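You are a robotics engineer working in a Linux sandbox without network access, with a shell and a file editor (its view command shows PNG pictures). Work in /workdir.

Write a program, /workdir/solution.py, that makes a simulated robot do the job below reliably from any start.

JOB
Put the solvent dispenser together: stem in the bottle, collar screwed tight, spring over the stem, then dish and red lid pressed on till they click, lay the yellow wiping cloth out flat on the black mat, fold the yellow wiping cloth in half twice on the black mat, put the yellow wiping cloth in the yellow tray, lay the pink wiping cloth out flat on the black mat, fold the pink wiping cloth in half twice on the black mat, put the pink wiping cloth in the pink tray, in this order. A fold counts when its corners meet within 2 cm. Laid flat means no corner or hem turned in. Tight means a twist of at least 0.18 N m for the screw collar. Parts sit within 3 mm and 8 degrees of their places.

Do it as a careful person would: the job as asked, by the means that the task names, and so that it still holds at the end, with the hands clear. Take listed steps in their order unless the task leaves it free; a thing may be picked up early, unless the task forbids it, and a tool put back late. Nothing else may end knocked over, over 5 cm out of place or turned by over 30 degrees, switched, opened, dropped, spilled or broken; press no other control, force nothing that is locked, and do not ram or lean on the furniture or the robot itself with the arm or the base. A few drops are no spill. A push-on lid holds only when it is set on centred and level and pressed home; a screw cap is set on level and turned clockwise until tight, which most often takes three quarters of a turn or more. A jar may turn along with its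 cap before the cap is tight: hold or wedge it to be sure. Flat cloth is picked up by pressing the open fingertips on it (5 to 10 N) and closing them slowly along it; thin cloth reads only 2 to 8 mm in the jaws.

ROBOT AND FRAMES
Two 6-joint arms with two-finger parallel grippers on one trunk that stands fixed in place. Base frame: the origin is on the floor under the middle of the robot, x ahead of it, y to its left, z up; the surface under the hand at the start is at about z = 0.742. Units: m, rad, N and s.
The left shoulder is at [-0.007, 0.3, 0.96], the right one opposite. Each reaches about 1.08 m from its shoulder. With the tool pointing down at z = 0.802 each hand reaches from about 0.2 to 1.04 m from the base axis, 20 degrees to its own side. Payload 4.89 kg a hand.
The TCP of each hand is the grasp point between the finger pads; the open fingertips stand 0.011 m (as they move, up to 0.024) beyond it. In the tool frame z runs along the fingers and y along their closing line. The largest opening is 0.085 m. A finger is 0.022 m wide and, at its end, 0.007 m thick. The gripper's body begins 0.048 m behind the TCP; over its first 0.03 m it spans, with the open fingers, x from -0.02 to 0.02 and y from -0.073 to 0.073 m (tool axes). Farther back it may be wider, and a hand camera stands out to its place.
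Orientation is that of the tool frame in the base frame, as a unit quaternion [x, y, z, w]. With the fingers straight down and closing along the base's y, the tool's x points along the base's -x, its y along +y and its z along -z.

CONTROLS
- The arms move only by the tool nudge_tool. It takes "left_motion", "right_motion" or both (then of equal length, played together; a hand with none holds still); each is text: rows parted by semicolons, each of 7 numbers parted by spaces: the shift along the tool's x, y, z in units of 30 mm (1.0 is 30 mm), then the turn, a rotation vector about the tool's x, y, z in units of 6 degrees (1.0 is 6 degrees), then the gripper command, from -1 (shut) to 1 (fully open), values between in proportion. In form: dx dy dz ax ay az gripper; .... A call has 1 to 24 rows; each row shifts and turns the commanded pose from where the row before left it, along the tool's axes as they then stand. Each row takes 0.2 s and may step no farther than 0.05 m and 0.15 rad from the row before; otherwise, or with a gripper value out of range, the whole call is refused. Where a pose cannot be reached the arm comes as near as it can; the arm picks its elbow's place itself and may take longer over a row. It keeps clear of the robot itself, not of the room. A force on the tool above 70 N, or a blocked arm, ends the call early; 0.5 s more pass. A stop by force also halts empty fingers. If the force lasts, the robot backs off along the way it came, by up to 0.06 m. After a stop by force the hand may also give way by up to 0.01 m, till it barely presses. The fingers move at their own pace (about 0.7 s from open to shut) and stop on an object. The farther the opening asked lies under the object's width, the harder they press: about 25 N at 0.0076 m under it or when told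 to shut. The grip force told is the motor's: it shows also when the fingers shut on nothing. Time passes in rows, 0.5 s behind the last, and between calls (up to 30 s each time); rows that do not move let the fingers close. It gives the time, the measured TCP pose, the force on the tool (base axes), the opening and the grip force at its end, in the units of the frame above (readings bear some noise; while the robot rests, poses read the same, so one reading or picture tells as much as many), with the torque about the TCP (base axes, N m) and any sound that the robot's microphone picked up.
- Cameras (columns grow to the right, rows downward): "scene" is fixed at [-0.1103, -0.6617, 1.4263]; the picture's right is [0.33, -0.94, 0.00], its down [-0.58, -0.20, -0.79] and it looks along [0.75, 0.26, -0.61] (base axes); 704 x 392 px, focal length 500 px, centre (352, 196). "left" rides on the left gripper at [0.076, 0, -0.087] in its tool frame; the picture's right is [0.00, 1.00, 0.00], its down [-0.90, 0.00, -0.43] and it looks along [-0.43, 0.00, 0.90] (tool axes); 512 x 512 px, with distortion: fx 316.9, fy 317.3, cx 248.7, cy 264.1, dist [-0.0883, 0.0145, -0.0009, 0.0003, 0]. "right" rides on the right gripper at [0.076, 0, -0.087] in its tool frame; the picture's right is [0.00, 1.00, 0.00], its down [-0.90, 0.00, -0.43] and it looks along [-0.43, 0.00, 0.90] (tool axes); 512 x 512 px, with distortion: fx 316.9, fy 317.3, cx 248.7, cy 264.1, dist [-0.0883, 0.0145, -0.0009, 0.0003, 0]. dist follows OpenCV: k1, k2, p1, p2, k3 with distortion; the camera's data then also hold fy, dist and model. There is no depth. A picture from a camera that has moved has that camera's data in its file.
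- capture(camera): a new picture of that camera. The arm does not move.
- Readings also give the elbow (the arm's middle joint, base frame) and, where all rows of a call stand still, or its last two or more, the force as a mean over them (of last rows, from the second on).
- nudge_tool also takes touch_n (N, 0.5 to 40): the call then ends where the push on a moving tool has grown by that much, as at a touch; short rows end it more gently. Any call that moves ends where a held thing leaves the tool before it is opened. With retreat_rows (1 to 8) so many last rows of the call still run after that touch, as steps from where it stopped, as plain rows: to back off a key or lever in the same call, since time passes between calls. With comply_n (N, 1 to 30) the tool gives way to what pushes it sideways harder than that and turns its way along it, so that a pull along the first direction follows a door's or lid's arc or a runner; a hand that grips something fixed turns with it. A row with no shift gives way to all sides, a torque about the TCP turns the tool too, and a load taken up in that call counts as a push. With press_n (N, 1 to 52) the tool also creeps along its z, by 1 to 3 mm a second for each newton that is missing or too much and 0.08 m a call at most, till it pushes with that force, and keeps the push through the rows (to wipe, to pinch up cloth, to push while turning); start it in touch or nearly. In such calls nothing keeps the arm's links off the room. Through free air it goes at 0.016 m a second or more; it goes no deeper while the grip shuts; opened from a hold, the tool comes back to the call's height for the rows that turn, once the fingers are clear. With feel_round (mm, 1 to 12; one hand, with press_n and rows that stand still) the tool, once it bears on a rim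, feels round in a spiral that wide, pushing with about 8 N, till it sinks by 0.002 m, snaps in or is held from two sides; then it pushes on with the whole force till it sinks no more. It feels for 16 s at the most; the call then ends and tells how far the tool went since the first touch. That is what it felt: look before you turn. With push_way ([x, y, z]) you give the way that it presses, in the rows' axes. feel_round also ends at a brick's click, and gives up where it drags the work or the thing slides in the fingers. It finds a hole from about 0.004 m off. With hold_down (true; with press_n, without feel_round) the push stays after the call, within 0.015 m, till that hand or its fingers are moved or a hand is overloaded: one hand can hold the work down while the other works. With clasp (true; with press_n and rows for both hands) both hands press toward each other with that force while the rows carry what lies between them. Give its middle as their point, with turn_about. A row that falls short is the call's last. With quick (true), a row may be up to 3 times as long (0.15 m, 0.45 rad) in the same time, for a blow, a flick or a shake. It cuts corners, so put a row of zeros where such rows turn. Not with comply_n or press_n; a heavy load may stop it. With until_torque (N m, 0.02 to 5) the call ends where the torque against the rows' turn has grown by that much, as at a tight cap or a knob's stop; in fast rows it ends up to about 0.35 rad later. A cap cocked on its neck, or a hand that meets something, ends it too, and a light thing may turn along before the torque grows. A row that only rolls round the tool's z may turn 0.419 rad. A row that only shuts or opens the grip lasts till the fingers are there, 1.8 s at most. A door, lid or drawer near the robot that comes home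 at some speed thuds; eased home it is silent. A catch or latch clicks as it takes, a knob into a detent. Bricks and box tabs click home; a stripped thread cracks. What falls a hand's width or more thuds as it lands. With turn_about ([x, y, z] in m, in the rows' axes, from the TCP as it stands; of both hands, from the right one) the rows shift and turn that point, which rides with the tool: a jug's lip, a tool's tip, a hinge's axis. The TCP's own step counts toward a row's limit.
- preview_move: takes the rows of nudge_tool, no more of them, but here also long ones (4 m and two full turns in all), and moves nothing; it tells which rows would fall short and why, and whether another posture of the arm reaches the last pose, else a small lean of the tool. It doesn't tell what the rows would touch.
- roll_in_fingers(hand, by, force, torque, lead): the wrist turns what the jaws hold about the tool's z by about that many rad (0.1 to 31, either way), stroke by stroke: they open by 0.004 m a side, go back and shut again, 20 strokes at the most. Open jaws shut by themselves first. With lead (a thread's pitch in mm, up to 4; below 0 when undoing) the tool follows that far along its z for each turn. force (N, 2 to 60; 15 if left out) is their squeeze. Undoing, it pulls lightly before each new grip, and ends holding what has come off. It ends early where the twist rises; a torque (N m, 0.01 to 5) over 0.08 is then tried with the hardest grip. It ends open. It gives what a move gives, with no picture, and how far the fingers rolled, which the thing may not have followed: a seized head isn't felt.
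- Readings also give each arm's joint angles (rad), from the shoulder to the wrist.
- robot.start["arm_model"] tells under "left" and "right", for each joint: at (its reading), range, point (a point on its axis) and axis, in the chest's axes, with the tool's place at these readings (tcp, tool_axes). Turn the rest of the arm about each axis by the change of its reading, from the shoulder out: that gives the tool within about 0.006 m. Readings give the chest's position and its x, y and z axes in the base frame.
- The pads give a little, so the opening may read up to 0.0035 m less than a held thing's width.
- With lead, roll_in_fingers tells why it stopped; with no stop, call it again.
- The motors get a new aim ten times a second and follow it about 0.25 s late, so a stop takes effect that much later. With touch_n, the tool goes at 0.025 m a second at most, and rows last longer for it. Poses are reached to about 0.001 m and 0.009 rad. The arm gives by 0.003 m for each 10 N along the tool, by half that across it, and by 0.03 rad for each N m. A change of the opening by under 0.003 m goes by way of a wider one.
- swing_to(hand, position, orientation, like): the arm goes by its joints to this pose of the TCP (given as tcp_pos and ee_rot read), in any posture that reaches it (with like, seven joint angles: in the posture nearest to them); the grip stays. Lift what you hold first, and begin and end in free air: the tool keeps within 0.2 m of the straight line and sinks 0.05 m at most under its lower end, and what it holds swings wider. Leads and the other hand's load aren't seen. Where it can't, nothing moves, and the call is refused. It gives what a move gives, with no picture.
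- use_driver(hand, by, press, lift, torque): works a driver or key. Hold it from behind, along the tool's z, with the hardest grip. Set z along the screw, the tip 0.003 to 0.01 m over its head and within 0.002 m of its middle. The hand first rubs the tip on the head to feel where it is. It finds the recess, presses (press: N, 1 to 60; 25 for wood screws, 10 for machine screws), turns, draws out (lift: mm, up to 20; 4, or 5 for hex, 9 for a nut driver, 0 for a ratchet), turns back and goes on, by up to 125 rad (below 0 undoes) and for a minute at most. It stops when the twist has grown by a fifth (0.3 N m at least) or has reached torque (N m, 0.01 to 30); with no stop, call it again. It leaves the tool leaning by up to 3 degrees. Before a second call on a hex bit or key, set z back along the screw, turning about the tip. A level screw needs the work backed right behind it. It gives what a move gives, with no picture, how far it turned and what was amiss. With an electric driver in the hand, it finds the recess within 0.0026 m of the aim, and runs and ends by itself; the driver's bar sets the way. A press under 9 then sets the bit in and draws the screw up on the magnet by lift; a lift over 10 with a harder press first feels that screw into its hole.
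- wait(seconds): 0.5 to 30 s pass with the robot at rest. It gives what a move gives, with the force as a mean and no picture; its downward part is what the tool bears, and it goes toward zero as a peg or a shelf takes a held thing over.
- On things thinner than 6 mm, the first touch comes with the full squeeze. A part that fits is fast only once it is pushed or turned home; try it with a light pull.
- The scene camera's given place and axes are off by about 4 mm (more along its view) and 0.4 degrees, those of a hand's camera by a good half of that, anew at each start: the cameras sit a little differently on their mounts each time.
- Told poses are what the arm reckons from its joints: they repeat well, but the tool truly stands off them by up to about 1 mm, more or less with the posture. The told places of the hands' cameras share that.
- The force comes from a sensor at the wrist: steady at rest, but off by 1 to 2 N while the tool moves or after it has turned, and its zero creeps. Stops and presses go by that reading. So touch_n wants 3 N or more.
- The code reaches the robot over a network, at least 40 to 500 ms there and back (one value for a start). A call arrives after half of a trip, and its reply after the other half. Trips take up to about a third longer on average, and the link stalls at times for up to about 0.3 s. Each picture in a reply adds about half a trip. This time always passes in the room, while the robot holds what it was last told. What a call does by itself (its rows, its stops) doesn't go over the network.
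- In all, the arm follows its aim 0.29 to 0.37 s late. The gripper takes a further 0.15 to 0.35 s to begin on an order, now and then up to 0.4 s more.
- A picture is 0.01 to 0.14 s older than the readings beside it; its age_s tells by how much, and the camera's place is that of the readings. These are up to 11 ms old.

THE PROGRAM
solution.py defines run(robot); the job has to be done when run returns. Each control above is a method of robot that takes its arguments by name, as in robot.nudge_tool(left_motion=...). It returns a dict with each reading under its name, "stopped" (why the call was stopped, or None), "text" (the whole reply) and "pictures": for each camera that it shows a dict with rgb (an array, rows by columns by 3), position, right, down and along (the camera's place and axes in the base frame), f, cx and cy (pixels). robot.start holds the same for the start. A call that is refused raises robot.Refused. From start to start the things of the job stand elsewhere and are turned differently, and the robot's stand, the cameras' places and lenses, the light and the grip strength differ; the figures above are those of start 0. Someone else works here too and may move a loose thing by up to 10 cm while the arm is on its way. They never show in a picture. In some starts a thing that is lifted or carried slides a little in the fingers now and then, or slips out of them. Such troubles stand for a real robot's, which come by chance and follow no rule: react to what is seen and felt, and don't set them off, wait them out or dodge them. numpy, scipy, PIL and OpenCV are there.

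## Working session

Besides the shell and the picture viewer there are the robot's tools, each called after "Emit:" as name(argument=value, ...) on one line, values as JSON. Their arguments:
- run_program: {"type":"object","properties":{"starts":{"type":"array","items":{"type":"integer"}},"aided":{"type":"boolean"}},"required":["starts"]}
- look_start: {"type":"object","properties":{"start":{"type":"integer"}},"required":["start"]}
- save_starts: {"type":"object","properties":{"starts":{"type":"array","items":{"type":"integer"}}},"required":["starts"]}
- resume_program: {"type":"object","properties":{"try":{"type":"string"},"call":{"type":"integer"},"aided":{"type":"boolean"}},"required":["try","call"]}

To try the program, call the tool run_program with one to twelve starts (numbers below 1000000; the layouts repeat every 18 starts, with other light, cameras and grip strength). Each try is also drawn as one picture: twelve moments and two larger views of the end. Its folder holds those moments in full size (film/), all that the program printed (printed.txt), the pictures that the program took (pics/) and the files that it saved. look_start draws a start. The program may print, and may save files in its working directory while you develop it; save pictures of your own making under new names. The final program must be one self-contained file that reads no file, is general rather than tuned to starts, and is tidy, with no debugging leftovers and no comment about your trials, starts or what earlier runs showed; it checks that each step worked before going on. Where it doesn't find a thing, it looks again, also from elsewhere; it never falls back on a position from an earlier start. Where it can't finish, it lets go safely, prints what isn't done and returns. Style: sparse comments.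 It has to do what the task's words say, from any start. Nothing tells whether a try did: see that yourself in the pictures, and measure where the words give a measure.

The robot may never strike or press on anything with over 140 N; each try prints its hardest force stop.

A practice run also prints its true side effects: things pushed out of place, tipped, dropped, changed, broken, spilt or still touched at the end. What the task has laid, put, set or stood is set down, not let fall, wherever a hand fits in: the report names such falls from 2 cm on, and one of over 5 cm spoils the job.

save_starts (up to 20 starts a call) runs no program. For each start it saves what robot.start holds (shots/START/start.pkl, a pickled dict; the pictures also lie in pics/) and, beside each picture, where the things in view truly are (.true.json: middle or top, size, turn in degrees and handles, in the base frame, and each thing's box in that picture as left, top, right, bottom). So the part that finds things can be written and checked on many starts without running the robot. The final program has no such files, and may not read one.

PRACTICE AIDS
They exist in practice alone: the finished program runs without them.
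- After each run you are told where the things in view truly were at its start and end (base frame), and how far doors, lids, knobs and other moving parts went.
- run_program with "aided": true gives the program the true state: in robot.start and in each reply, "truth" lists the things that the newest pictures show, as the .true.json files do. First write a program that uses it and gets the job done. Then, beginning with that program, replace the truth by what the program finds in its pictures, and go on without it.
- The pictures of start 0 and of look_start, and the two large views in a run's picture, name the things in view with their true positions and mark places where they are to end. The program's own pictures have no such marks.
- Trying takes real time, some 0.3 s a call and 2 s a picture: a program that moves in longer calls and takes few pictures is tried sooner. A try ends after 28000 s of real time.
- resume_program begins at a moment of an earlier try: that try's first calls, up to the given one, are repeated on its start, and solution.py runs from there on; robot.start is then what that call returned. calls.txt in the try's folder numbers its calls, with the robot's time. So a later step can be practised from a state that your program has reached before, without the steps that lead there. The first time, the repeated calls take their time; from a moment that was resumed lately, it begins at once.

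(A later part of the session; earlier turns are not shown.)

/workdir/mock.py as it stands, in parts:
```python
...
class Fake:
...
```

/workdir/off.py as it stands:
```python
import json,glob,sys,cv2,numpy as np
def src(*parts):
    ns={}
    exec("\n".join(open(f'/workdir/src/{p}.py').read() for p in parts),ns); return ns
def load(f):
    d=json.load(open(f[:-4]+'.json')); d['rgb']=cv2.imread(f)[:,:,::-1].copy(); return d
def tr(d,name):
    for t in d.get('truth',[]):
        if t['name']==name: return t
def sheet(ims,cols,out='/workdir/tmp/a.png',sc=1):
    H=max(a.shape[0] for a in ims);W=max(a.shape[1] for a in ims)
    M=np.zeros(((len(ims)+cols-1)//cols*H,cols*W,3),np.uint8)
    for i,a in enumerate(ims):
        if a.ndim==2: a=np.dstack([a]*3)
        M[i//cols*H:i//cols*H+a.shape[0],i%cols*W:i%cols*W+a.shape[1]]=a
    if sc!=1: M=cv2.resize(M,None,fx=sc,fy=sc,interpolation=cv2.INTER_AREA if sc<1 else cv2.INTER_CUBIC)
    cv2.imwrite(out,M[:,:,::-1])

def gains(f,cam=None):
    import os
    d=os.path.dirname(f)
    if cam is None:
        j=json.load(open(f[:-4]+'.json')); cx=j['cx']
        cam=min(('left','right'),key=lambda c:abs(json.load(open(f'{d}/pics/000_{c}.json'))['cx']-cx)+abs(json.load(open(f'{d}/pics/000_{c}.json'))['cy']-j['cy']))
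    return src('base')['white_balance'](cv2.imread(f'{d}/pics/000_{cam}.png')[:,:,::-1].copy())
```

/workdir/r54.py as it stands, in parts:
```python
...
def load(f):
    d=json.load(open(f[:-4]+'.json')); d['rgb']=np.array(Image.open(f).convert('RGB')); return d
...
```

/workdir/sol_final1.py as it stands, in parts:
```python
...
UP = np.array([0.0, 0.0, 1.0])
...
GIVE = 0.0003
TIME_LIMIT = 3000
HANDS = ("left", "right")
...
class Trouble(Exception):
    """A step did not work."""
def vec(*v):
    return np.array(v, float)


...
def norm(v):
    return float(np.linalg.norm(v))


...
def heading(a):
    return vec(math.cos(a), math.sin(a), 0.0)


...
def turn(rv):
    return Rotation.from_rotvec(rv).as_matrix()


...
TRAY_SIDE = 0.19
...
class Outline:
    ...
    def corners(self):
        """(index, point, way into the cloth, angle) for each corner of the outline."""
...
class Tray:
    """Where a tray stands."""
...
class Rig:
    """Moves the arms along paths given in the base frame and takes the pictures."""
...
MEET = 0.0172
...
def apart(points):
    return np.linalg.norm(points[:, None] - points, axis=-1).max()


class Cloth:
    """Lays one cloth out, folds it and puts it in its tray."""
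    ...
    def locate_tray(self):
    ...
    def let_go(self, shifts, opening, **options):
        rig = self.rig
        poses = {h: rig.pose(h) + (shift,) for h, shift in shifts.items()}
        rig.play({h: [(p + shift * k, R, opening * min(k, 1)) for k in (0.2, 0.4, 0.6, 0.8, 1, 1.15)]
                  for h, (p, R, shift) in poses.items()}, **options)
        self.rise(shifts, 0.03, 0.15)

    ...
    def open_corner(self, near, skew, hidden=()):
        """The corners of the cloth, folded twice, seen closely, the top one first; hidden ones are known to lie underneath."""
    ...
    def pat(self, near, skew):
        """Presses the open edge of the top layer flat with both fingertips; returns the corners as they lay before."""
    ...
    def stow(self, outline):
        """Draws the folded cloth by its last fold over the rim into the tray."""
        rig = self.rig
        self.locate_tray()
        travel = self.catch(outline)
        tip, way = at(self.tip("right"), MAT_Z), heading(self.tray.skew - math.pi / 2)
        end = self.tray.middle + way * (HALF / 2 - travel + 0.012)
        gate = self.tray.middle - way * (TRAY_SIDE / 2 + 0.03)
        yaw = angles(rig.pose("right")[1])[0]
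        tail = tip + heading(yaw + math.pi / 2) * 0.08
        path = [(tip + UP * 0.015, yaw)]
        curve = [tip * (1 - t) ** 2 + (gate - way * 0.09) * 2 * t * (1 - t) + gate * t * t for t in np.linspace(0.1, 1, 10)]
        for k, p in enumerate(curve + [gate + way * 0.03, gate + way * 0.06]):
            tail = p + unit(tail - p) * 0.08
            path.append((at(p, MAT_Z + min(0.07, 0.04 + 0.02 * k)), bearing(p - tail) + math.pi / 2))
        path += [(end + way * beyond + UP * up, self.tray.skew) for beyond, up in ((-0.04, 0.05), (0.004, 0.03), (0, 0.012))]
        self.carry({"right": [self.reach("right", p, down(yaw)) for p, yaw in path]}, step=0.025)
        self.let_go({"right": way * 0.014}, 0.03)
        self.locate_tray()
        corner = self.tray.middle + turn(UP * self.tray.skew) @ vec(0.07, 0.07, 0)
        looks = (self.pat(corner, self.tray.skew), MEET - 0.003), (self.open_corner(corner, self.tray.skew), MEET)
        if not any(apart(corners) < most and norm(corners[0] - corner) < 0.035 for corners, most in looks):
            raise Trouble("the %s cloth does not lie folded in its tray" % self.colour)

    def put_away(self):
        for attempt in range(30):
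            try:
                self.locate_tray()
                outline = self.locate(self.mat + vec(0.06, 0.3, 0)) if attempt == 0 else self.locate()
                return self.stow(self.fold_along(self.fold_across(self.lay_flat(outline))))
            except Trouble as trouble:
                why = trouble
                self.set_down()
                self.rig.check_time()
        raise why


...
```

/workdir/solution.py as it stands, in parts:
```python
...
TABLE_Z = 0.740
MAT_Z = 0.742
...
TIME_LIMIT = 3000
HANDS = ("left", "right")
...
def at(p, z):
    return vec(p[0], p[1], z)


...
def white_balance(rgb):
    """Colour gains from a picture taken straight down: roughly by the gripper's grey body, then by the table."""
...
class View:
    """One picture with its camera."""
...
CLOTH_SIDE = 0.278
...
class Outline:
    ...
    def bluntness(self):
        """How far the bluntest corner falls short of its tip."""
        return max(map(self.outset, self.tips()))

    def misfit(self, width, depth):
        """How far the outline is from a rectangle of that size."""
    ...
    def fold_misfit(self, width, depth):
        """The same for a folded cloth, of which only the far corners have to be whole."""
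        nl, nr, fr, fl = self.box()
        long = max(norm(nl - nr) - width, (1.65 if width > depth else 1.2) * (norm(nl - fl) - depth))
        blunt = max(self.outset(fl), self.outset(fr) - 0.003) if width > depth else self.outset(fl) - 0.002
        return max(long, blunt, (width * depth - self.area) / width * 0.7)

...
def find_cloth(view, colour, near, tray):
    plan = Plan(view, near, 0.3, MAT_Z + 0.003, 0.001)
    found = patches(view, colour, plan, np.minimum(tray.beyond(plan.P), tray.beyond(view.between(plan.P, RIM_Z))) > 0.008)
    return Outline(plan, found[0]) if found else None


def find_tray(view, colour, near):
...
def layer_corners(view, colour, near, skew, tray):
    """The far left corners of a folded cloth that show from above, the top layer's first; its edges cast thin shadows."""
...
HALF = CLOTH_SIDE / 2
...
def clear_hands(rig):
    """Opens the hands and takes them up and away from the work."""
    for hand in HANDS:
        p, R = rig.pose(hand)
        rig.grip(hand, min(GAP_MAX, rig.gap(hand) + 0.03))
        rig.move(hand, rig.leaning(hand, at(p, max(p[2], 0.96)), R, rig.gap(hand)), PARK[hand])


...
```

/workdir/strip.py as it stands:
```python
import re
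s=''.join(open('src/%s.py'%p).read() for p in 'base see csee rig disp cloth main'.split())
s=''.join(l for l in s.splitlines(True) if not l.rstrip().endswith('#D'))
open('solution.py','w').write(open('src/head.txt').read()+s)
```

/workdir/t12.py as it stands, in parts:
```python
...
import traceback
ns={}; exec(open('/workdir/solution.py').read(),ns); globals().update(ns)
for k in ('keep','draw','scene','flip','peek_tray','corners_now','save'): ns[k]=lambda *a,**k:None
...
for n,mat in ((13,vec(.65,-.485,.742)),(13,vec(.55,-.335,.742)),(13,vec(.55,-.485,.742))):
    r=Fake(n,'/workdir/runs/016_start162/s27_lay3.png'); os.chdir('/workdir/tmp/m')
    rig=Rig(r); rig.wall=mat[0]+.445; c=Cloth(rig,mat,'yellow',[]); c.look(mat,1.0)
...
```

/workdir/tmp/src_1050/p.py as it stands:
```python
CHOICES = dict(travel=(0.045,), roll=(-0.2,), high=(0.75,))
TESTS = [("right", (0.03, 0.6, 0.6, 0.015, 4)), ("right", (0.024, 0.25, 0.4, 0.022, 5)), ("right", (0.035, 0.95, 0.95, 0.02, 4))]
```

```bash
cd /workdir && python3 - <<'E'
p='src/cloth.py'; s=open(p).read()
old=s[s.index('        self.let_go({"right": way * 0.014}, 0.03)\n'):s.index('    def put_away(self):')]
new='''        self.let_go({"right": way * 0.014}, 0.03)
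        if not self.lies_stowed():
            raise Trouble("the %s cloth does not lie folded in its tray" % self.colour)

    def lies_stowed(self):
        """Whether the corners meet in the tray, before and after a pat; at the wall a layer's end can't be seen."""
        self.locate_tray()
        middle, skew = self.tray.middle, self.tray.skew
        corner = middle + turn(UP * skew) @ vec(0.07, 0.07, 0)
        looks = self.pat(corner, skew), self.open_corner(corner, skew)
        to_wall = TRAY_SIDE / 2 - ((looks[-1] - middle) @ heading(skew + math.pi / 2)).max()
        return to_wall > 0.015 and all(apart(corners) < MEET and norm(corners[0] - corner) < 0.035 for corners in looks)

'''
s=s.replace(old,new).replace('for attempt in range(30):','for attempt in range(50):')
open(p,'w').write(s)
p='src/base.py'; s=open(p).read().replace('TIME_LIMIT = 3000','TIME_LIMIT = 5700'); open(p,'w').write(s)
E
python3 strip.py && diff sol_final1.py solution.py; cp solution.py sol_final2.py
cat > r55.py <<'E'
import pickle,json,numpy as np,os
from PIL import Image
from mock import Fake
ns={}; exec(open('/workdir/solution.py').read(),ns); globals().update(ns)
def ld(f):
    d=json.load(open(f[:-4]+'.json')); d['rgb']=np.array(Image.open(f).convert('RGB')); return d
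out=pickle.load(open('/workdir/tmp/r51.pkl','rb')); tiles,cases=pickle.load(open('/workdir/tmp/r52.pkl','rb'))
for s,col,n,final,mid,skew,corner,C in cases:
    g,seq,rows=out[s]; i=[q[0] for q in seq].index(n)
    pics=[ld(f'/workdir/runs/051_start{s}/pics/%03d_right.png'%seq[k][0]) for k in (i-1,i,i+1)]
    rb=Fake(13,'/workdir/runs/016_start162/s27_lay3.png')
    rb.capture=lambda camera: dict(rb.now,pictures={camera:pics.pop(0)})
    rig=Rig(rb); rig.gains['right']=g; mat=vec(mid[0]+(.07 if col=='yellow' else -.17),mid[1]+.29,.742); rig.wall=mat[0]+.445
    c=Cloth(rig,mat,col,[]); c.tray=Tray.__new__(Tray); c.tray.middle,c.tray.skew=mid,skew
    r=c.lies_stowed()
    if C is not None or r: print(s,col,'accept' if r else 'REDO  ',len(pics),'' if C is None else 'true %.1f / %.1f'%(1000*apart(C[:,:2]),1000*apart(C)))
E
python3 r55.py; python3 t12.py | tail -8
```

```text
16c16
< TIME_LIMIT = 3000
---
> TIME_LIMIT = 5700
1736,1739c1736
<         self.locate_tray()
<         corner = self.tray.middle + turn(UP * self.tray.skew) @ vec(0.07, 0.07, 0)
<         looks = (self.pat(corner, self.tray.skew), MEET - 0.003), (self.open_corner(corner, self.tray.skew), MEET)
<         if not any(apart(corners) < most and norm(corners[0] - corner) < 0.035 for corners, most in looks):
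---
>         if not self.lies_stowed():
1741a1739,1747
>     def lies_stowed(self):
>         """Whether the corners meet in the tray, before and after a pat; at the wall a layer's end can't be seen."""
>         self.locate_tray()
>         middle, skew = self.tray.middle, self.tray.skew
>         corner = middle + turn(UP * skew) @ vec(0.07, 0.07, 0)
>         looks = self.pat(corner, skew), self.open_corner(corner, skew)
>         to_wall = TRAY_SIDE / 2 - ((looks[-1] - middle) @ heading(skew + math.pi / 2)).max()
>         return to_wall > 0.015 and all(apart(corners) < MEET and norm(corners[0] - corner) < 0.035 for corners in looks)
> 
1743c1749
<         for attempt in range(30):
---
>         for attempt in range(50):
1071 yellow accept 0 true 7.1 / 13.1
1072 yellow accept 0 true 16.0 / 16.0
1072 pink REDO   0 true 27.0 / 27.1
1073 yellow accept 0 true 11.4 / 14.4
1073 pink accept 0 true 9.9 / 13.4
1074 yellow accept 0 true 10.2 / 11.2
1075 yellow accept 0 true 16.3 / 17.3
1075 pink accept 0 true 5.8 / 8.2
1076 yellow accept 0 true 12.6 / 13.0
1076 pink accept 0 true 8.2 / 16.2
1077 yellow accept 0 true 13.6 / 14.2
1077 pink REDO   0 true 11.3 / 14.3
1078 yellow accept 0 true 6.3 / 12.7
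1078 pink accept 0 true 20.0 / 20.2
1079 yellow accept 0 true 11.0 / 17.0
1079 pink accept 0 true 6.1 / 10.3
1080 yellow accept 0 true 19.1 / 27.2
1080 pink REDO   0 true 22.6 / 25.6
1081 yellow REDO   0 true 19.8 / 23.2
1081 pink accept 0 true 16.3 / 16.4
1082 yellow REDO   0 true 36.5 / 37.2
1082 pink accept 0 true 14.3 / 14.5
 [ 0.56593959 -0.3321133   0.742     ]
 [ 0.56593959 -0.3321133   0.742     ]
 [ 0.56593959 -0.3321133   0.742     ]
 [ 0.56593959 -0.3321133   0.742     ]]
stow -> None
pick -> True
down -> None
[0.45 0.15 1.  ] [ 0.5  -0.7   1.05]
```

```bash
cd /workdir
cat > r56.py <<'E'
import pickle,json,numpy as np,os,sys
from PIL import Image
ns={}; exec(open('/workdir/solution.py').read(),ns); globals().update(ns)
def ld(f):
    d=json.load(open(f[:-4]+'.json')); d['rgb']=np.array(Image.open(f).convert('RGB')); return d
out=pickle.load(open('/workdir/tmp/r51.pkl','rb')); tiles,cases=pickle.load(open('/workdir/tmp/r52.pkl','rb'))
MAT={1071:(.6,-.385),1072:(.6,-.335),1073:(.65,-.435),1074:(.55,-.385),1075:(.55,-.485),1076:(.55,-.385),1077:(.65,-.385),1078:(.55,-.385),1079:(.55,-.485),1080:(.6,-.435),1081:(.55,-.335),1082:(.55,-.385)}
keep={}
for s in map(int,sys.argv[1:]):
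    g,seq,rows=out[s]; mat=vec(*MAT[s],.742)
    ny=max(c[2] for c in cases if c[0]==s and c[1]=='yellow')+8
    line=[]
    for n,p,a,r in seq:
        p,a=np.array(p),np.array(a)
        if a[2]>-.9: continue
        hit=p+a*(p[2]-.742)/-a[2]
        col='yellow' if n<ny else 'pink'
        t=Tray.__new__(Tray); t.middle,t.skew=mat+vec(-.07 if col=='yellow' else .17,-.293,0),0
        if n<100 or abs(hit[1]-mat[1])>.1: continue
        kind='L' if 1.19<p[2]<1.23 else 'F1' if 1.11<p[2]<1.15 else 'F2' if 1.05<p[2]<1.09 else None
        if not kind: continue
        v=View(ld(f'/workdir/runs/051_start{s}/pics/%03d_right.png'%n),g)
        o=find_cloth(v,col,mat,t)
        if o is None: line.append('%s-'%kind); continue
        A=o.area/CLOTH_SIDE**2
        if kind=='L': line.append('%.2f'%A+('[%d m%.0f b%.0f]'%(n,1000*o.misfit(CLOTH_SIDE,CLOTH_SIDE),1000*o.bluntness()) if A>.9 else ''))
        elif kind=='F1': line.append('F1(%d %.0f)'%(n,1000*o.fold_misfit(CLOTH_SIDE,HALF)))
        else: line.append('F2(%.0f)'%(1000*o.fold_misfit(HALF,HALF)))
    print(s,ny,' '.join(line),'\n')
E
(python3 r56.py 1071 1072 1073 1075 1076 1077 > tmp/a.txt & python3 r56.py 1074 1078 1079 1080 1081 1082 > tmp/b.txt; wait); cat tmp/a.txt tmp/b.txt; grep -v -E "nudge_tool$|capture$" runs/051_start1074/calls.txt | head
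```

```text
1071 278 0.59 0.95[213 m31 b9] 0.98[219 m12 b6] F1(231 11) F2(14) 0.72 0.94[341 m26 b9] 1.00[347 m7 b6] F1(358 13) F2(13) F2(25) 0.29 0.29 0.53 0.99[477 m13 b8] 1.01[483 m3 b4] F1(493 12) F2(15) F2(12) F2(18) F2(15) F2(22) 0.28 0.28 0.61 0.59 0.97[637 m24 b8] 1.01[643 m16 b7] 0.94[654 m22 b8] 1.00[661 m17 b8] 1.00[667 m13 b3] F1(677 11) F2(17) F2(13) F2(16) 0.28 0.28 0.54 0.97[788 m28 b9] 1.00[794 m17 b12] 1.00[800 m17 b15] 0.99[807 m18 b11] 0.98[818 m17 b16] 1.01[824 m16 b12] F1(834 12) F2(15) F2(15) 0.28 0.28 0.63 0.95[975 m19 b15] 1.00[981 m12 b13] F1(992 12) F2(13) F2(14) F2(19) 0.28 0.28 0.58 0.59 0.92[1117 m62 b5] 0.98[1123 m55 b13] 0.97[1129 m29 b27] 0.93[1135 m40 b25] 0.55 0.69 0.84 0.90 0.89 0.99[1239 m30 b9] 1.01[1245 m16 b6] F1(1256 13) F2(11) F2(12) F2(14) 0.28 0.28 0.52 0.43 0.52 0.93[1475 m44 b7] 0.98[1481 m20 b9] 0.99[1487 m16 b11] 0.99[1493 m18 b7] 0.91[1501 m40 b7] 0.93[1512 m31 b14] 0.98[1518 m18 b13] 1.00[1524 m10 b4] 0.95[1532 m19 b5] 0.95[1544 m14 b7] F1(1554 11) F2(14) F2(23) 0.28 0.62 0.90[1649 m45 b16] 0.94[1655 m55 b13] 0.89 0.96[1672 m38 b12] 0.96[1678 m41 b12] 0.93[1690 m33 b14] 0.99[1696 m17 b12] 0.97[1702 m26 b14] 0.95[1708 m33 b15] 0.95[1710 m34 b15] 0.57 

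1072 578 0.39 0.40 0.36 0.35 0.54 0.90 0.95[369 m14 b6] F1(380 7) F2(11) F2(14) 0.27 0.26 0.49 0.91[498 m31 b15] 0.93[504 m23 b9] 0.95[511 m15 b5] F1(521 5) F2(10) F2(6) 0.33 0.33 0.55 0.93[696 m32 b4] 0.97[702 m9 b5] F1(713 4) F2(12) F2(17) 0.27 0.27 0.61 0.92[818 m35 b14] 0.96[825 m13 b7] F1(835 6) F2(11) F2(10) F2(14) 

1073 311 0.59 0.92[247 m23 b8] 0.98[254 m8 b5] F1(265 9) F2(6) 0.47 0.90 0.99[396 m8 b5] F1(406 8) F2(19) 0.28 0.54 0.90[488 m27 b6] 0.99[494 m11 b5] F1(505 9) F2(15) 0.27 0.28 0.61 0.91[596 m39 b3] 0.97[602 m17 b4] 0.94[614 m20 b9] 0.99[620 m10 b4] F1(630 9) F2(11) F2(19) 

1075 701 0.42 0.41 0.55 0.54 0.89 1.00[293 m8 b4] F1(305 10) F2(17) F2(11) F2(12) 0.08 0.71 0.96[444 m27 b4] 1.00[451 m5 b5] F1(461 10) F2(15) F2(10) F2(17) L- 0.56 0.94[604 m24 b8] 1.00[610 m9 b7] F1(620 11) F2(11) F2(14) F2(10) F2(18) F2(12) L- 0.65 0.95[774 m22 b9] 1.00[780 m10 b6] F1(790 12) F2(13) F2(13) 

1076 315 0.61 0.91[239 m25 b5] 0.98[245 m10 b4] F1(256 10) F2(9) F2(6) 0.57 0.95[380 m33 b3] 1.00[387 m12 b5] F1(398 9) F2(12) L- 0.59 0.99[521 m12 b5] F1(532 11) F1(544 12) F2(12) F2(14) 

1077 288 0.51 0.92[224 m26 b10] 0.98[231 m7 b4] F1(242 5) F2(7) 0.50 0.26 0.59 0.95[427 m30 b5] 0.99[434 m13 b6] F1(444 8) F1(457 8) F2(18) F2(18) F2(18) 0.27 0.27 0.56 0.55 0.59 0.48 0.84 0.97[658 m23 b12] 0.98[664 m11 b6] 0.90 1.00[682 m8 b6] F1(692 7) F2(12) F2(10) L- 0.52 0.93[825 m21 b11] 0.99[831 m14 b10] F1(841 8) F2(10) F2(9) 

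1074 1026 F2- F2- 0.58 0.94[279 m31 b11] 0.97[286 m16 b6] 0.88 0.99[304 m8 b7] F1(315 9) F2(9) L- L- L- L- 0.48 0.74 0.95[470 m24 b5] 0.98[476 m7 b5] F1(487 9) F2(10) F2(12) F2(10) F2(12) 0.11 0.52 0.92[628 m35 b6] 0.97[634 m13 b7] F1(645 17) 0.51 0.49 0.51 0.93[720 m19 b6] F1(730 10) F1(743 23) 0.47 0.47 0.51 0.50 0.49 0.35 0.59 0.90 0.96[937 m17 b8] 0.96[943 m16 b7] 0.86 0.98[960 m12 b7] F1(970 11) F2(10) F2(6) 0.05 0.57 0.98[1099 m11 b4] F1(1109 11) F2(11) F2(7) L- L- 0.64 0.91[1255 m26 b3] 0.99[1261 m6 b4] F1(1271 10) F2(11) F2(9) L- L- 0.75 0.96[1403 m28 b3] 0.99[1409 m10 b3] F1(1419 9) F2(13) F2(9) F2(7) L- L- L- L- 0.62 0.95[1577 m23 b9] 

1078 302 0.58 0.90 0.96[233 m15 b5] F1(244 6) F2(12) F2(5) 0.63 0.93[365 m33 b5] 0.98[371 m10 b8] F1(382 9) F2(12) 

1079 320 0.62 0.92[237 m64 b4] 0.97[244 m17 b6] 0.91[256 m26 b10] 1.00[263 m7 b4] F1(274 8) F2(9) 0.69 0.97[381 m24 b10] 1.00[387 m9 b8] F1(398 10) F2(9) 

1080 730 0.33 0.34 0.55 0.54 0.90 0.97[321 m11 b4] F1(332 6) F2(9) F2(6) L- 0.50 0.93[505 m26 b13] 0.97[511 m23 b12] 0.97[517 m14 b7] F1(528 15) 0.50 0.53 0.88 0.96[603 m18 b7] 0.92[615 m25 b6] 0.97[621 m15 b12] 0.97[627 m14 b10] 0.97[634 m13 b8] 0.94[645 m27 b10] 0.98[651 m17 b12] F1(662 7) F1(674 14) F2(8) F2(5) 0.59 0.27 0.27 0.52 0.95[874 m27 b6] 0.99[880 m6 b4] F1(891 8) F2(6) 

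1081 674 0.57 0.92[261 m24 b8] 0.98[267 m12 b5] F1(279 8) F2(15) F2(23) 0.28 0.27 0.61 0.93[391 m23 b9] 0.98[398 m9 b5] F1(409 8) F2(9) F2(8) L- L- L- 0.49 0.60 0.65 0.95[613 m26 b10] 0.97[619 m15 b10] F1(630 10) F2(9) 0.52 0.39 0.53 0.95[807 m26 b7] 1.00[814 m8 b6] F1(824 10) F2(11) 

1082 337 0.50 0.86 0.95[247 m23 b10] 0.87 0.96[265 m17 b9] 0.97[272 m10 b3] F1(283 4) F2(4) F2(8) 0.52 0.91[398 m67 b14] 0.95[404 m43 b7] 0.81 0.88 0.93[434 m19 b8] F1(445 7) F2(12) F2(13) F2(12) L- L- 0.59 0.89 0.97[613 m12 b6] F1(623 8) F2(7) L- 0.48 0.62 0.97[791 m15 b6] F1(802 8) F2(4) L- 0.50 0.93[922 m22 b7] 0.95[928 m15 b6] F1(939 14) 0.51 0.48 0.62 0.94[1049 m24 b9] 0.97[1055 m13 b4] F1(1065 5) F2(17) F2(10) 
```

View /workdir/runs/051_start1076/film.png

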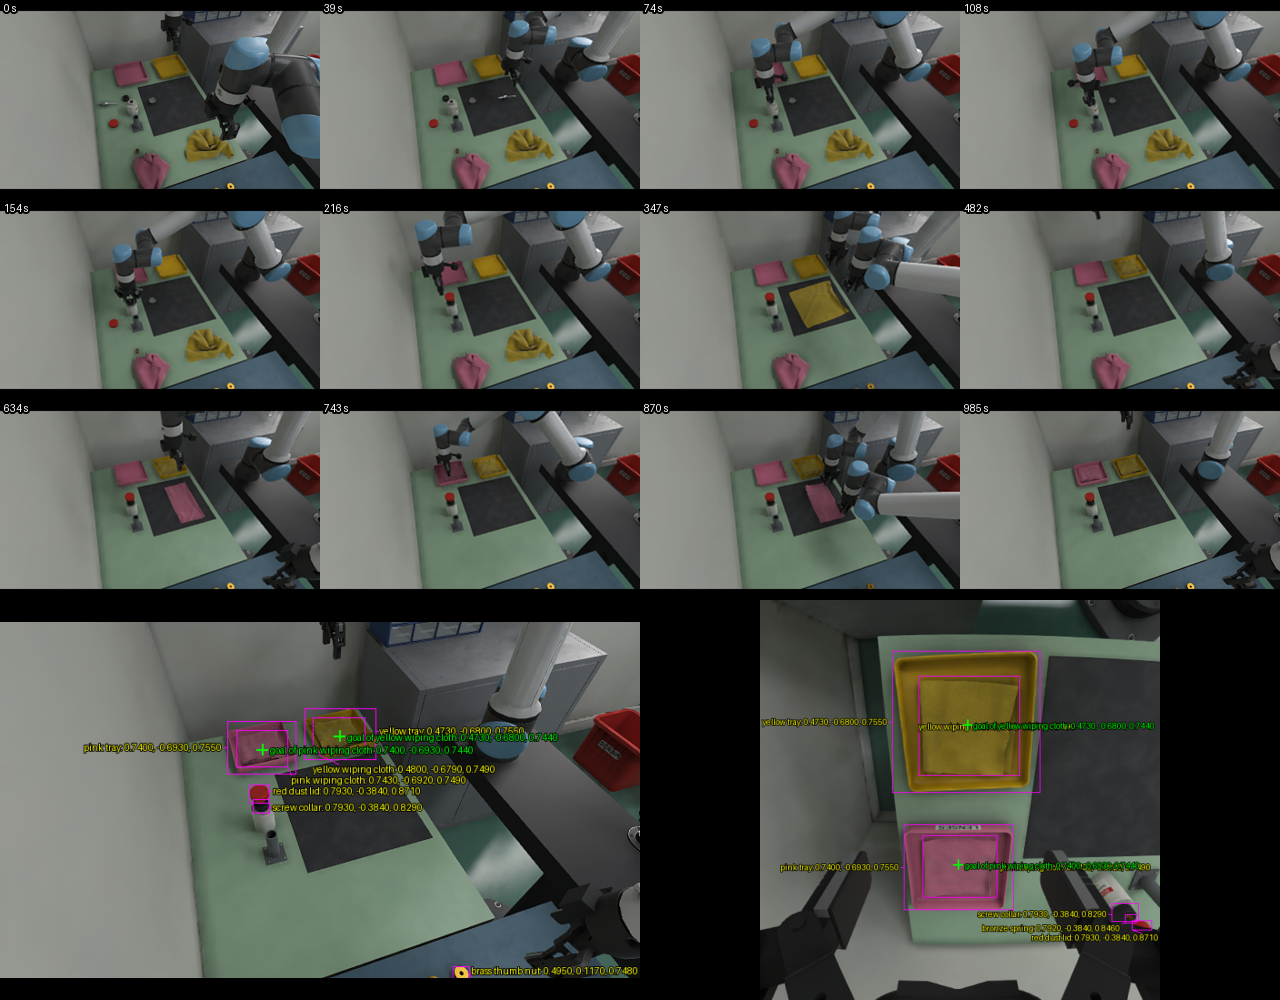

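```bash
cd /workdir && cat > r57.py <<'E'
import pickle,json,numpy as np,os,sys,glob,re
from PIL import Image
ns={}; exec(open('/workdir/solution.py').read(),ns); globals().update(ns)
def ld(f):
    d=json.load(open(f[:-4]+'.json')); d['rgb']=np.array(Image.open(f).convert('RGB')); return d
res=[]
for r in sorted(glob.glob('runs/0[34]*')):
    fs=sorted(glob.glob(r+'/s*_trayside.png'),key=lambda f:int(re.findall(r'/s(\d+)_',f)[0]))
    if not fs or not os.path.exists(r+'/pics/000_right.png'): 
        if fs: print(r,'no start picture',len(fs))
        continue
    g=white_balance(ld(r+'/pics/000_right.png')['rgb'])
    num=lambda f:int(re.findall(r'/s(\d+)_',f)[0])
    groups=[]
    for f in fs:
        if groups and num(f)==num(groups[-1][-1])+1: groups[-1].append(f)
        else: groups.append([f])
    for G in groups:
        ds=[ld(f) for f in G]
        if abs(ds[-1]['position'][2]-.917)>.02 or abs(ds[-1]['right'][0])<.9: continue
        tf=glob.glob(r+'/s%02d_tray.png'%(num(G[0])-1))
        if not tf: continue
        tv=View(ld(tf[0]),g); best=None
        for col in ('yellow','pink'):
            t=find_tray(tv,col,tv.pos+tv.R[:,2]*(tv.pos[2]-.75)/-tv.R[2,2])
            if t and abs(t.middle[0]+.07-ds[0]['position'][0])<.08: best=col,t
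        if not best: continue
        col,t=best
        T=[x for x in ds[-1]['truth'] if x['name']==col+' wiping cloth']
        if not T: continue
        C=np.array(T[0]['own_corners']); corner=t.middle+turn(UP*t.skew)@vec(.07,.07,0)
        cs=[np.array([at(p,MAT_Z) for p in layer_corners(View(d,g),col,corner,t.skew,t)]) for d in ds]
        wall=TRAY_SIDE/2-((cs[-1]-t.middle)@heading(t.skew+math.pi/2)).max()
        ok=wall>.015 and all(apart(c)<MEET and norm(c[0]-corner)<.035 for c in cs)
        print(r[5:],col[0],len(G),'accept' if ok else 'REDO  ',[round(1000*apart(c)) for c in cs],'wall %.0f'%(1000*wall),'true %.0f / %.0f'%(1000*apart(C[:,:2]),1000*apart(C)))
        res.append((r,G,g,col,t.middle,t.skew,C,ok))
pickle.dump(res,open('tmp/r57.pkl','wb'))
E
time python3 r57.py
```

```text
034_start1025 y 1 accept [15] wall 31 true 13 / 17
034_start1027 y 1 accept [14] wall 19 true 13 / 14
034_start1028 y 1 accept [17] wall 17 true 16 / 16
034_start1028 p 1 REDO   [19] wall 18 true 17 / 18
034_start1029 y 1 REDO   [19] wall 13 true 25 / 25
034_start1032 y 1 REDO   [18] wall 23 true 17 / 18
034_start1033 y 1 REDO   [22] wall 17 true 20 / 21
034_start1034 y 1 accept [16] wall 18 true 16 / 18
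036_start1035 y 1 accept [11] wall 18 true 12 / 14
036_start1035 p 1 REDO   [18] wall 15 true 16 / 18
036_start1036 y 1 accept [13] wall 23 true 12 / 14
036_start1037 y 1 accept [13] wall 18 true 12 / 13
036_start1038 y 1 accept [16] wall 19 true 16 / 18
036_start1039 y 1 REDO   [18] wall 21 true 19 / 21
036_start1045 y 1 REDO   [19] wall 13 true 26 / 27
036_start1046 y 1 REDO   [22] wall 13 true 20 / 23
038_start1047 y 1 REDO   [24] wall 21 true 21 / 25
038_start1047 y 1 REDO   [24] wall 21 true 25 / 32
038_start1048 y 1 REDO   [24] wall 26 true 21 / 25
038_start1050 y 1 accept [16] wall 24 true 17 / 17
038_start1050 p 1 accept [13] wall 18 true 11 / 12
038_start1051 y 1 accept [11] wall 29 true 10 / 11
038_start1053 y 1 accept [6] wall 33 true 6 / 9
038_start1054 y 1 accept [16] wall 21 true 14 / 22
038_start1056 y 1 REDO   [20] wall 18 true 17 / 20
038_start1056 p 1 REDO   [21] wall 17 true 26 / 29
038_start1058 y 1 accept [15] wall 28 true 29 / 30
038_start1058 p 1 REDO   [22] wall 29 true 20 / 25
runs/040_start1046 no start picture 2
runs/041_start1046 no start picture 1
049_start1059 y 2 accept [17, 16] wall 16 true 16 / 17
049_start1060 y 2 accept [11, 9] wall 26 true 14 / 14
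049_start1060 p 2 accept [14, 10] wall 23 true 14 / 17
049_start1061 y 2 accept [13, 13] wall 24 true 13 / 15
049_start1062 y 2 REDO   [23, 22] wall 20 true 28 / 29
049_start1062 y 2 accept [14, 14] wall 32 true 11 / 15
049_start1063 y 2 REDO   [4, 20] wall 13 true 10 / 21
049_start1063 y 2 REDO   [11, 21] wall 18 true 7 / 16
049_start1064 y 2 accept [7, 5] wall 33 true 7 / 9
049_start1064 p 2 REDO   [18, 20] wall 22 true 17 / 17
049_start1064 p 2 accept [12, 11] wall 28 true 11 / 14
049_start1065 y 2 accept [17, 16] wall 17 true 17 / 17
049_start1065 p 2 REDO   [31, 19] wall 18 true 18 / 18
049_start1066 y 2 accept [15, 13] wall 19 true 17 / 17
049_start1067 y 2 accept [15, 14] wall 23 true 15 / 18
049_start1068 y 2 accept [14, 13] wall 24 true 14 / 15
049_start1068 p 2 accept [16, 12] wall 22 true 14 / 16
049_start1069 y 2 accept [2, 2] wall 35 true 5 / 14
049_start1070 y 2 REDO   [29, 23] wall 17 true 16 / 16
real	0m17.125s
user	0m15.096s
sys	0m0.673s
```

View /workdir/runs/051_start1074/film.png

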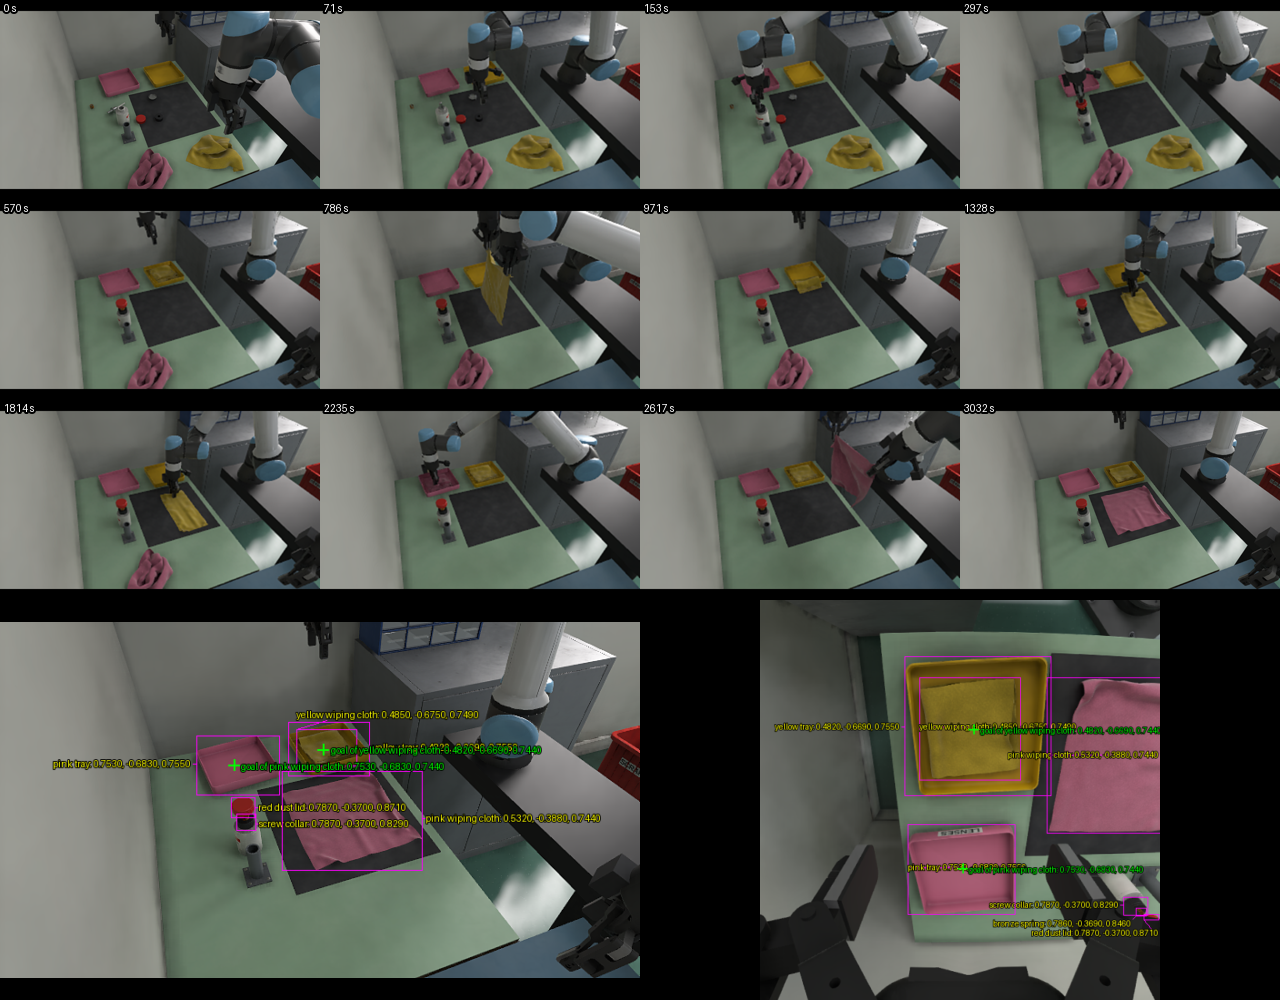

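```bash
cd /workdir && cat > r58.py <<'E'
import numpy as np
rng=np.random.default_rng(0)
def sim(rule,qb,N=20000,LIM=5700):
    ok=0; fin=0; tt=[]
    for _ in range(N):
        t=240; q=1
        for c in range(2):
            m=240*rng.lognormal(-.4,.9); ps=rng.beta(4,8); k=0; t0=t
            while True:
                t+=250+rng.exponential(m)
                if t>LIM+100: break
                u=rng.random()
                if u<ps: q*=.97; break
                if u<ps+(1-ps)*.31 and rule(t,k,c,t-t0): q*=qb; break
                k+=1
        if t<=LIM+100: ok+=q*np.exp(-t/40000); fin+=1
        tt.append(min(t,LIM))
    return '%.3f fin %.3f t %.0f'%(ok/N,fin/N,np.mean(tt))
for name,rule in [('always',lambda t,k,c,d:True),('t>900',lambda t,k,c,d:t>900),('t>1400',lambda t,k,c,d:t>1400),('t>2000',lambda t,k,c,d:t>2000),('t>3000',lambda t,k,c,d:t>3000),('d>800',lambda t,k,c,d:d>800),('d>1400',lambda t,k,c,d:d>1400),('k>=2',lambda t,k,c,d:k>=2),('never',lambda t,k,c,d:False)]:
    print(name,'|',sim(rule,.76,8000),'|',sim(rule,.9,8000))
E
python3 r58.py
```

```text
always | 0.726 fin 0.971 t 2055 | 0.823 fin 0.973 t 2045
t>900 | 0.746 fin 0.970 t 2241 | 0.828 fin 0.974 t 2225
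t>1400 | 0.762 fin 0.969 t 2438 | 0.828 fin 0.969 t 2418
t>2000 | 0.775 fin 0.957 t 2647 | 0.822 fin 0.959 t 2658
t>3000 | 0.789 fin 0.948 t 2872 | 0.815 fin 0.944 t 2899
d>800 | 0.764 fin 0.963 t 2484 | 0.828 fin 0.967 t 2463
d>1400 | 0.779 fin 0.948 t 2750 | 0.817 fin 0.949 t 2765
k>=2 | 0.763 fin 0.942 t 2652 | 0.812 fin 0.945 t 2665
never | 0.739 fin 0.838 t 3110 | 0.733 fin 0.831 t 3130
```

```bash
cd /workdir && python3 - <<'E'
p='src/cloth.py'; s=open(p).read()
old=s[s.index('    def lies_stowed(self):'):s.index('    def put_away(self):')]
new='''    def lies_stowed(self):
        """Whether the corners meet in the tray, with a wider margin while time is plentiful; the wall hides a layer's end."""
        self.locate_tray()
        middle, skew = self.tray.middle, self.tray.skew
        corner = middle + turn(UP * skew) @ vec(0.07, 0.07, 0)
        looks = self.pat(corner, skew), self.open_corner(corner, skew)
        most = MEET - 0.0025 * (self.rig.now["time_s"] < TIME_LIMIT / 3)
        to_wall = TRAY_SIDE / 2 - ((looks[-1] - middle) @ heading(skew + math.pi / 2)).max()
        return to_wall > 0.015 and all(apart(corners) < most and norm(corners[0] - corner) < 0.035 for corners in looks)

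'''
open(p,'w').write(s.replace(old,new))
E
python3 strip.py && cp solution.py sol_final2.py && diff sol_final1.py solution.py
echo "--- early"; python3 r55.py
echo "--- late"; sed 's/r=c.lies_stowed()/rb.t=3000; r=c.lies_stowed()/' r55.py > r55b.py; python3 r55b.py | awk '{print $3}' | sort | uniq -c
echo "--- mock"; python3 t12.py | grep -E -- "->|Error|Traceback"
python3 -m pyflakes solution.py 2>&1 | head; head -8 solution.py; grep -n -E "#D|log\(|open\(|truth|imwrite|pickle|print\(" solution.py; grep -c "#" solution.py; awk 'length>130' solution.py | wc -l
```

```text
16c16
< TIME_LIMIT = 3000
---
> TIME_LIMIT = 5700
1736,1739c1736
<         self.locate_tray()
<         corner = self.tray.middle + turn(UP * self.tray.skew) @ vec(0.07, 0.07, 0)
<         looks = (self.pat(corner, self.tray.skew), MEET - 0.003), (self.open_corner(corner, self.tray.skew), MEET)
<         if not any(apart(corners) < most and norm(corners[0] - corner) < 0.035 for corners, most in looks):
---
>         if not self.lies_stowed():
1741a1739,1748
>     def lies_stowed(self):
>         """Whether the corners meet in the tray, with a wider margin while time is plentiful; the wall hides a layer's end."""
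>         self.locate_tray()
>         middle, skew = self.tray.middle, self.tray.skew
>         corner = middle + turn(UP * skew) @ vec(0.07, 0.07, 0)
>         looks = self.pat(corner, skew), self.open_corner(corner, skew)
>         most = MEET - 0.0025 * (self.rig.now["time_s"] < TIME_LIMIT / 3)
>         to_wall = TRAY_SIDE / 2 - ((looks[-1] - middle) @ heading(skew + math.pi / 2)).max()
>         return to_wall > 0.015 and all(apart(corners) < most and norm(corners[0] - corner) < 0.035 for corners in looks)
> 
1743c1750
<         for attempt in range(30):
---
>         for attempt in range(50):
--- early
1071 yellow accept 0 true 7.1 / 13.1
1072 yellow REDO   0 true 16.0 / 16.0
1072 pink REDO   0 true 27.0 / 27.1
1073 yellow accept 0 true 11.4 / 14.4
1073 pink accept 0 true 9.9 / 13.4
1074 yellow accept 0 true 10.2 / 11.2
1075 yellow accept 0 true 16.3 / 17.3
1075 pink accept 0 true 5.8 / 8.2
1076 yellow REDO   0 true 12.6 / 13.0
1076 pink accept 0 true 8.2 / 16.2
1077 yellow REDO   0 true 13.6 / 14.2
1077 pink REDO   0 true 11.3 / 14.3
1078 yellow accept 0 true 6.3 / 12.7
1078 pink REDO   0 true 20.0 / 20.2
1079 yellow accept 0 true 11.0 / 17.0
1079 pink accept 0 true 6.1 / 10.3
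1080 yellow REDO   0 true 19.1 / 27.2
1080 pink REDO   0 true 22.6 / 25.6
1081 yellow REDO   0 true 19.8 / 23.2
1081 pink REDO   0 true 16.3 / 16.4
1082 yellow REDO   0 true 36.5 / 37.2
1082 pink accept 0 true 14.3 / 14.5
--- late
      5 REDO
     17 accept
--- mock
relay -> True
relay -> True
f1 -> <__main__.O object at 0x7fee72746850>
f2 -> <__main__.O object at 0x7fee72741e00>
settle -> <__main__.O object at 0x7fee724b0050>
meet -> [[ 0.66293959 -0.3381133   0.742     ]
stow -> None
pick -> True
down -> None
relay -> True
relay -> True
f1 -> <__main__.O object at 0x7fee7246f450>
settle -> <__main__.O object at 0x7fee72426c90>
meet -> [[ 0.56293959 -0.1881133   0.742     ]
stow -> None
pick -> True
down -> None
relay -> True
relay -> True
f1 -> <__main__.O object at 0x7fee72485700>
f2 -> <__main__.O object at 0x7fee724ff4d0>
settle -> <__main__.O object at 0x7fee72293dd0>
meet -> [[ 0.56293959 -0.3381133   0.742     ]
stow -> None
pick -> True
down -> None
python3.13: No module named pyflakes
"""Puts the solvent dispenser together, then lays out, folds and stows the yellow and the pink cloth."""
import math

import cv2
import numpy as np
from scipy import ndimage
from scipy.spatial.transform import Rotation

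211:        self.deep = -np.log(self.light).astype(np.float32)
569:    light = view.sample(np.log(view.rgb.sum(-1, np.float32) + 10), P)
1781:        print("Not done: %s, because %s." % (", ".join(todo), why))
1785:        print("The hands are not clear, because %s." % why)
1
1
```

```bash
cd /workdir && sed -n '/^class Rig/,/def pose/p' solution.py; cat src/p.py | head -30; python3 - <<'E'
import pickle
out=pickle.load(open('tmp/r51.pkl','rb'))
import glob,os
ns=sorted(int(os.path.basename(f).split('_')[0]) for f in glob.glob('runs/051_start1082/pics/*.png') if not os.path.basename(f).startswith('000'))
L=[l.split() for l in open('runs/051_start1082/calls.txt')]
caps=[l for l in L if l[3]=='capture']
print(len(ns),len(caps)); k=ns.index(329); print(ns[k-2:k+2],caps[k-2:k+2])
n=int(caps[k-1][0]); print(L[n-6:n+9]); print(out[1082][0].tolist())
tiles,cases=pickle.load(open('tmp/r52.pkl','rb')); print([c[:6] for c in cases if c[0]==1082][0])
E
```

```text
class Rig:
    """Moves the arms along paths given in the base frame and takes the pictures."""

    def __init__(self, robot):
        self.robot = robot
        self.now = robot.start
        chest = np.array(robot.start["chest position"])
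        self.kin = {h: Kinematics(robot.start["arm_model"][h], chest) for h in HANDS}
        self.opening = {h: self.gap(h) for h in HANDS}
        self.bias = {h: np.zeros(3) for h in HANDS}
        self.gains = {h: white_balance(robot.start["pictures"][h]["rgb"]) for h in HANDS}
        self.pushing = {h: 0 for h in HANDS}
        self.snaps = self.bumps = 0
        self.short = False
        self.wall = math.inf
        self.seed = {h: self.joints(h) for h in HANDS}
        for h in HANDS:
            middle = self.kin[h].inverse(vec(0.62, 0.25 if h == "left" else -0.35, 0.95), down(), self.seed[h])
            self.seed[h] = self.seed[h] if middle is None else middle

    def pose(self, hand):
TIME_LIMIT = 1200
230 230
[316, 327, 329, 335] [['272', '489.1', 's', 'capture'], ['282', '511.5', 's', 'capture'], ['284', '515.2', 's', 'capture'], ['290', '523.5', 's', 'capture']]
[['277', '500.0', 's', 'nudge_tool'], ['278', '505.6', 's', 'nudge_tool'], ['279', '507.6', 's', 'nudge_tool'], ['280', '509.3', 's', 'nudge_tool'], ['281', '511.4', 's', 'nudge_tool'], ['282', '511.5', 's', 'capture'], ['283', '515.1', 's', 'nudge_tool'], ['284', '515.2', 's', 'capture'], ['285', '517.3', 's', 'nudge_tool'], ['286', '519.1', 's', 'nudge_tool'], ['287', '520.5', 's', 'nudge_tool'], ['288', '521.7', 's', 'nudge_tool'], ['289', '523.4', 's', 'nudge_tool'], ['290', '523.5', 's', 'capture'], ['291', '527.2', 's', 'nudge_tool']]
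[1.0397382853202741, 1.0, 1.0129274371148427]
(1082, 'yellow', 329, True, array([ 0.48022927, -0.67922355,  0.744     ]), -0.10894191181768054)
```

```bash
cd /workdir && python3 - <<'E'
import pickle, numpy as np, json
st=pickle.load(open('shots/13/start.pkl','rb'))
model=json.loads(json.dumps(st['arm_model'],default=lambda x:np.asarray(x).tolist()))
h=open('sol_final2.py').read()+'''

MODEL = %r


def white_balance(rgb):
    return vec(1.04, 1.0, 1.013)


class Again:
    def __init__(self, robot):
        self.robot = robot
        self.start = dict(robot.start, pictures={h: {"rgb": None} for h in HANDS})
        self.start.setdefault("arm_model", MODEL)

    def __getattr__(self, name):
        return getattr(self.robot, name)


def run(robot):
    rig = Rig(Again(robot))
    rig.wall = 0.995
    cloth = Cloth(rig, vec(0.55, -0.385, MAT_Z), "yellow", [(vec(0.794, -0.388, TABLE_Z), 0.03, 0.88)])
    print("lies_stowed", cloth.lies_stowed(), rig.now["time_s"])
    clear_hands(rig)
''' % model
open('solution.py','w').write(h)
E
python3 - <<'E'
import os,sys
os.chdir('/workdir'); sys.path.insert(0,'.')
from mock import Fake
ns={}; exec(open('/workdir/solution.py').read(),ns)
rb=Fake(13,'/workdir/runs/016_start162/s27_lay3.png'); del rb.start['arm_model']
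try: ns['run'](rb)
except ns['Trouble'] as t: print('trouble',t)
E
```

```text
trouble the yellow tray was not found
```

Emit:
resume_program(try="runs/051_start1082", call=280)

```text
start 1082: the program ran to its end; ended at 534 s after 16 calls; force stops 0; side effects: none; picture: runs/052_start1082/film.png
truly, at the start (base frame, m): pump stem middle [0.82, -0.18, 0.751], turned -104.0 degrees; bronze spring middle [0.658, -0.367, 0.75], turned 87.0 degrees; screw collar middle [0.647, -0.287, 0.751], turned -83.0 degrees; steel dish middle [0.778, -0.498, 0.749], turned 168.0 degrees; red dust lid middle [0.89, -0.427, 0.748], turned -4.0 degrees; yellow wiping cloth middle [0.486, -0.091, 0.756], its own corners [[0.442, -0.006, 0.741], [0.424, -0.119, 0.741], [0.435, -0.161, 0.756], [0.616, -0.046, 0.741]], 34% lying open; black mat top [0.55, -0.385, 0.742], turned -90.0 degrees; yellow tray top [0.481, -0.678, 0.744], turned -96.0 degrees; pink wiping cloth middle [0.736, -0.08, 0.76], its own corners [[0.754, -0.104, 0.742], [0.727, -0.187, 0.764], [0.694, -0.107, 0.791], [0.793, 0.014, 0.741]], 27% lying open; pink tray top [0.729, -0.672, 0.744], turned -83.0 degrees; yellow tray middle [0.481, -0.678, 0.755], turned -96.0 degrees; brass thumb nut middle [0.495, 0.117, 0.748], turned -90.0 degrees; brass thumb nut middle [0.557, 0.117, 0.748], turned -90.0 degrees; mist hood middle [0.495, 0.178, 0.765], turned -90.0 degrees; mist hood middle [0.557, 0.178, 0.765], turned -90.0 degrees; pink tray middle [0.729, -0.672, 0.755], turned -83.0 degrees
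truly, at the end (base frame, m): pump stem middle [0.794, -0.388, 0.807], turned -50.0 degrees; bronze spring middle [0.793, -0.389, 0.846], turned 86.0 degrees; screw collar middle [0.794, -0.388, 0.829], turned 141.0 degrees; steel dish middle [0.794, -0.388, 0.866], turned 169.0 degrees; red dust lid middle [0.794, -0.388, 0.871], turned -15.0 degrees; yellow wiping cloth middle [0.481, -0.673, 0.749], its own corners [[0.554, -0.623, 0.752], [0.545, -0.609, 0.749], [0.547, -0.607, 0.752], [0.52, -0.618, 0.749]], 27% lying open; black mat top [0.55, -0.385, 0.742], turned -90.0 degrees; yellow tray top [0.481, -0.678, 0.744], turned -96.0 degrees; pink wiping cloth middle [0.736, -0.08, 0.76], its own corners [[0.754, -0.104, 0.742], [0.727, -0.187, 0.764], [0.694, -0.107, 0.791], [0.793, 0.014, 0.741]], 27% lying open; pink tray top [0.729, -0.672, 0.744], turned -83.0 degrees; mist hood middle [0.495, 0.178, 0.765], turned -90.0 degrees; mist hood middle [0.495, 0.24, 0.765], turned -90.0 degrees; mist hood middle [0.557, 0.178, 0.765], turned -90.0 degrees; brass thumb nut middle [0.495, 0.117, 0.748], turned -90.0 degrees; mist hood middle [0.557, 0.24, 0.765], turned -90.0 degrees; brass thumb nut middle [0.557, 0.117, 0.748], turned -90.0 degrees
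lies_stowed False 525.9
```

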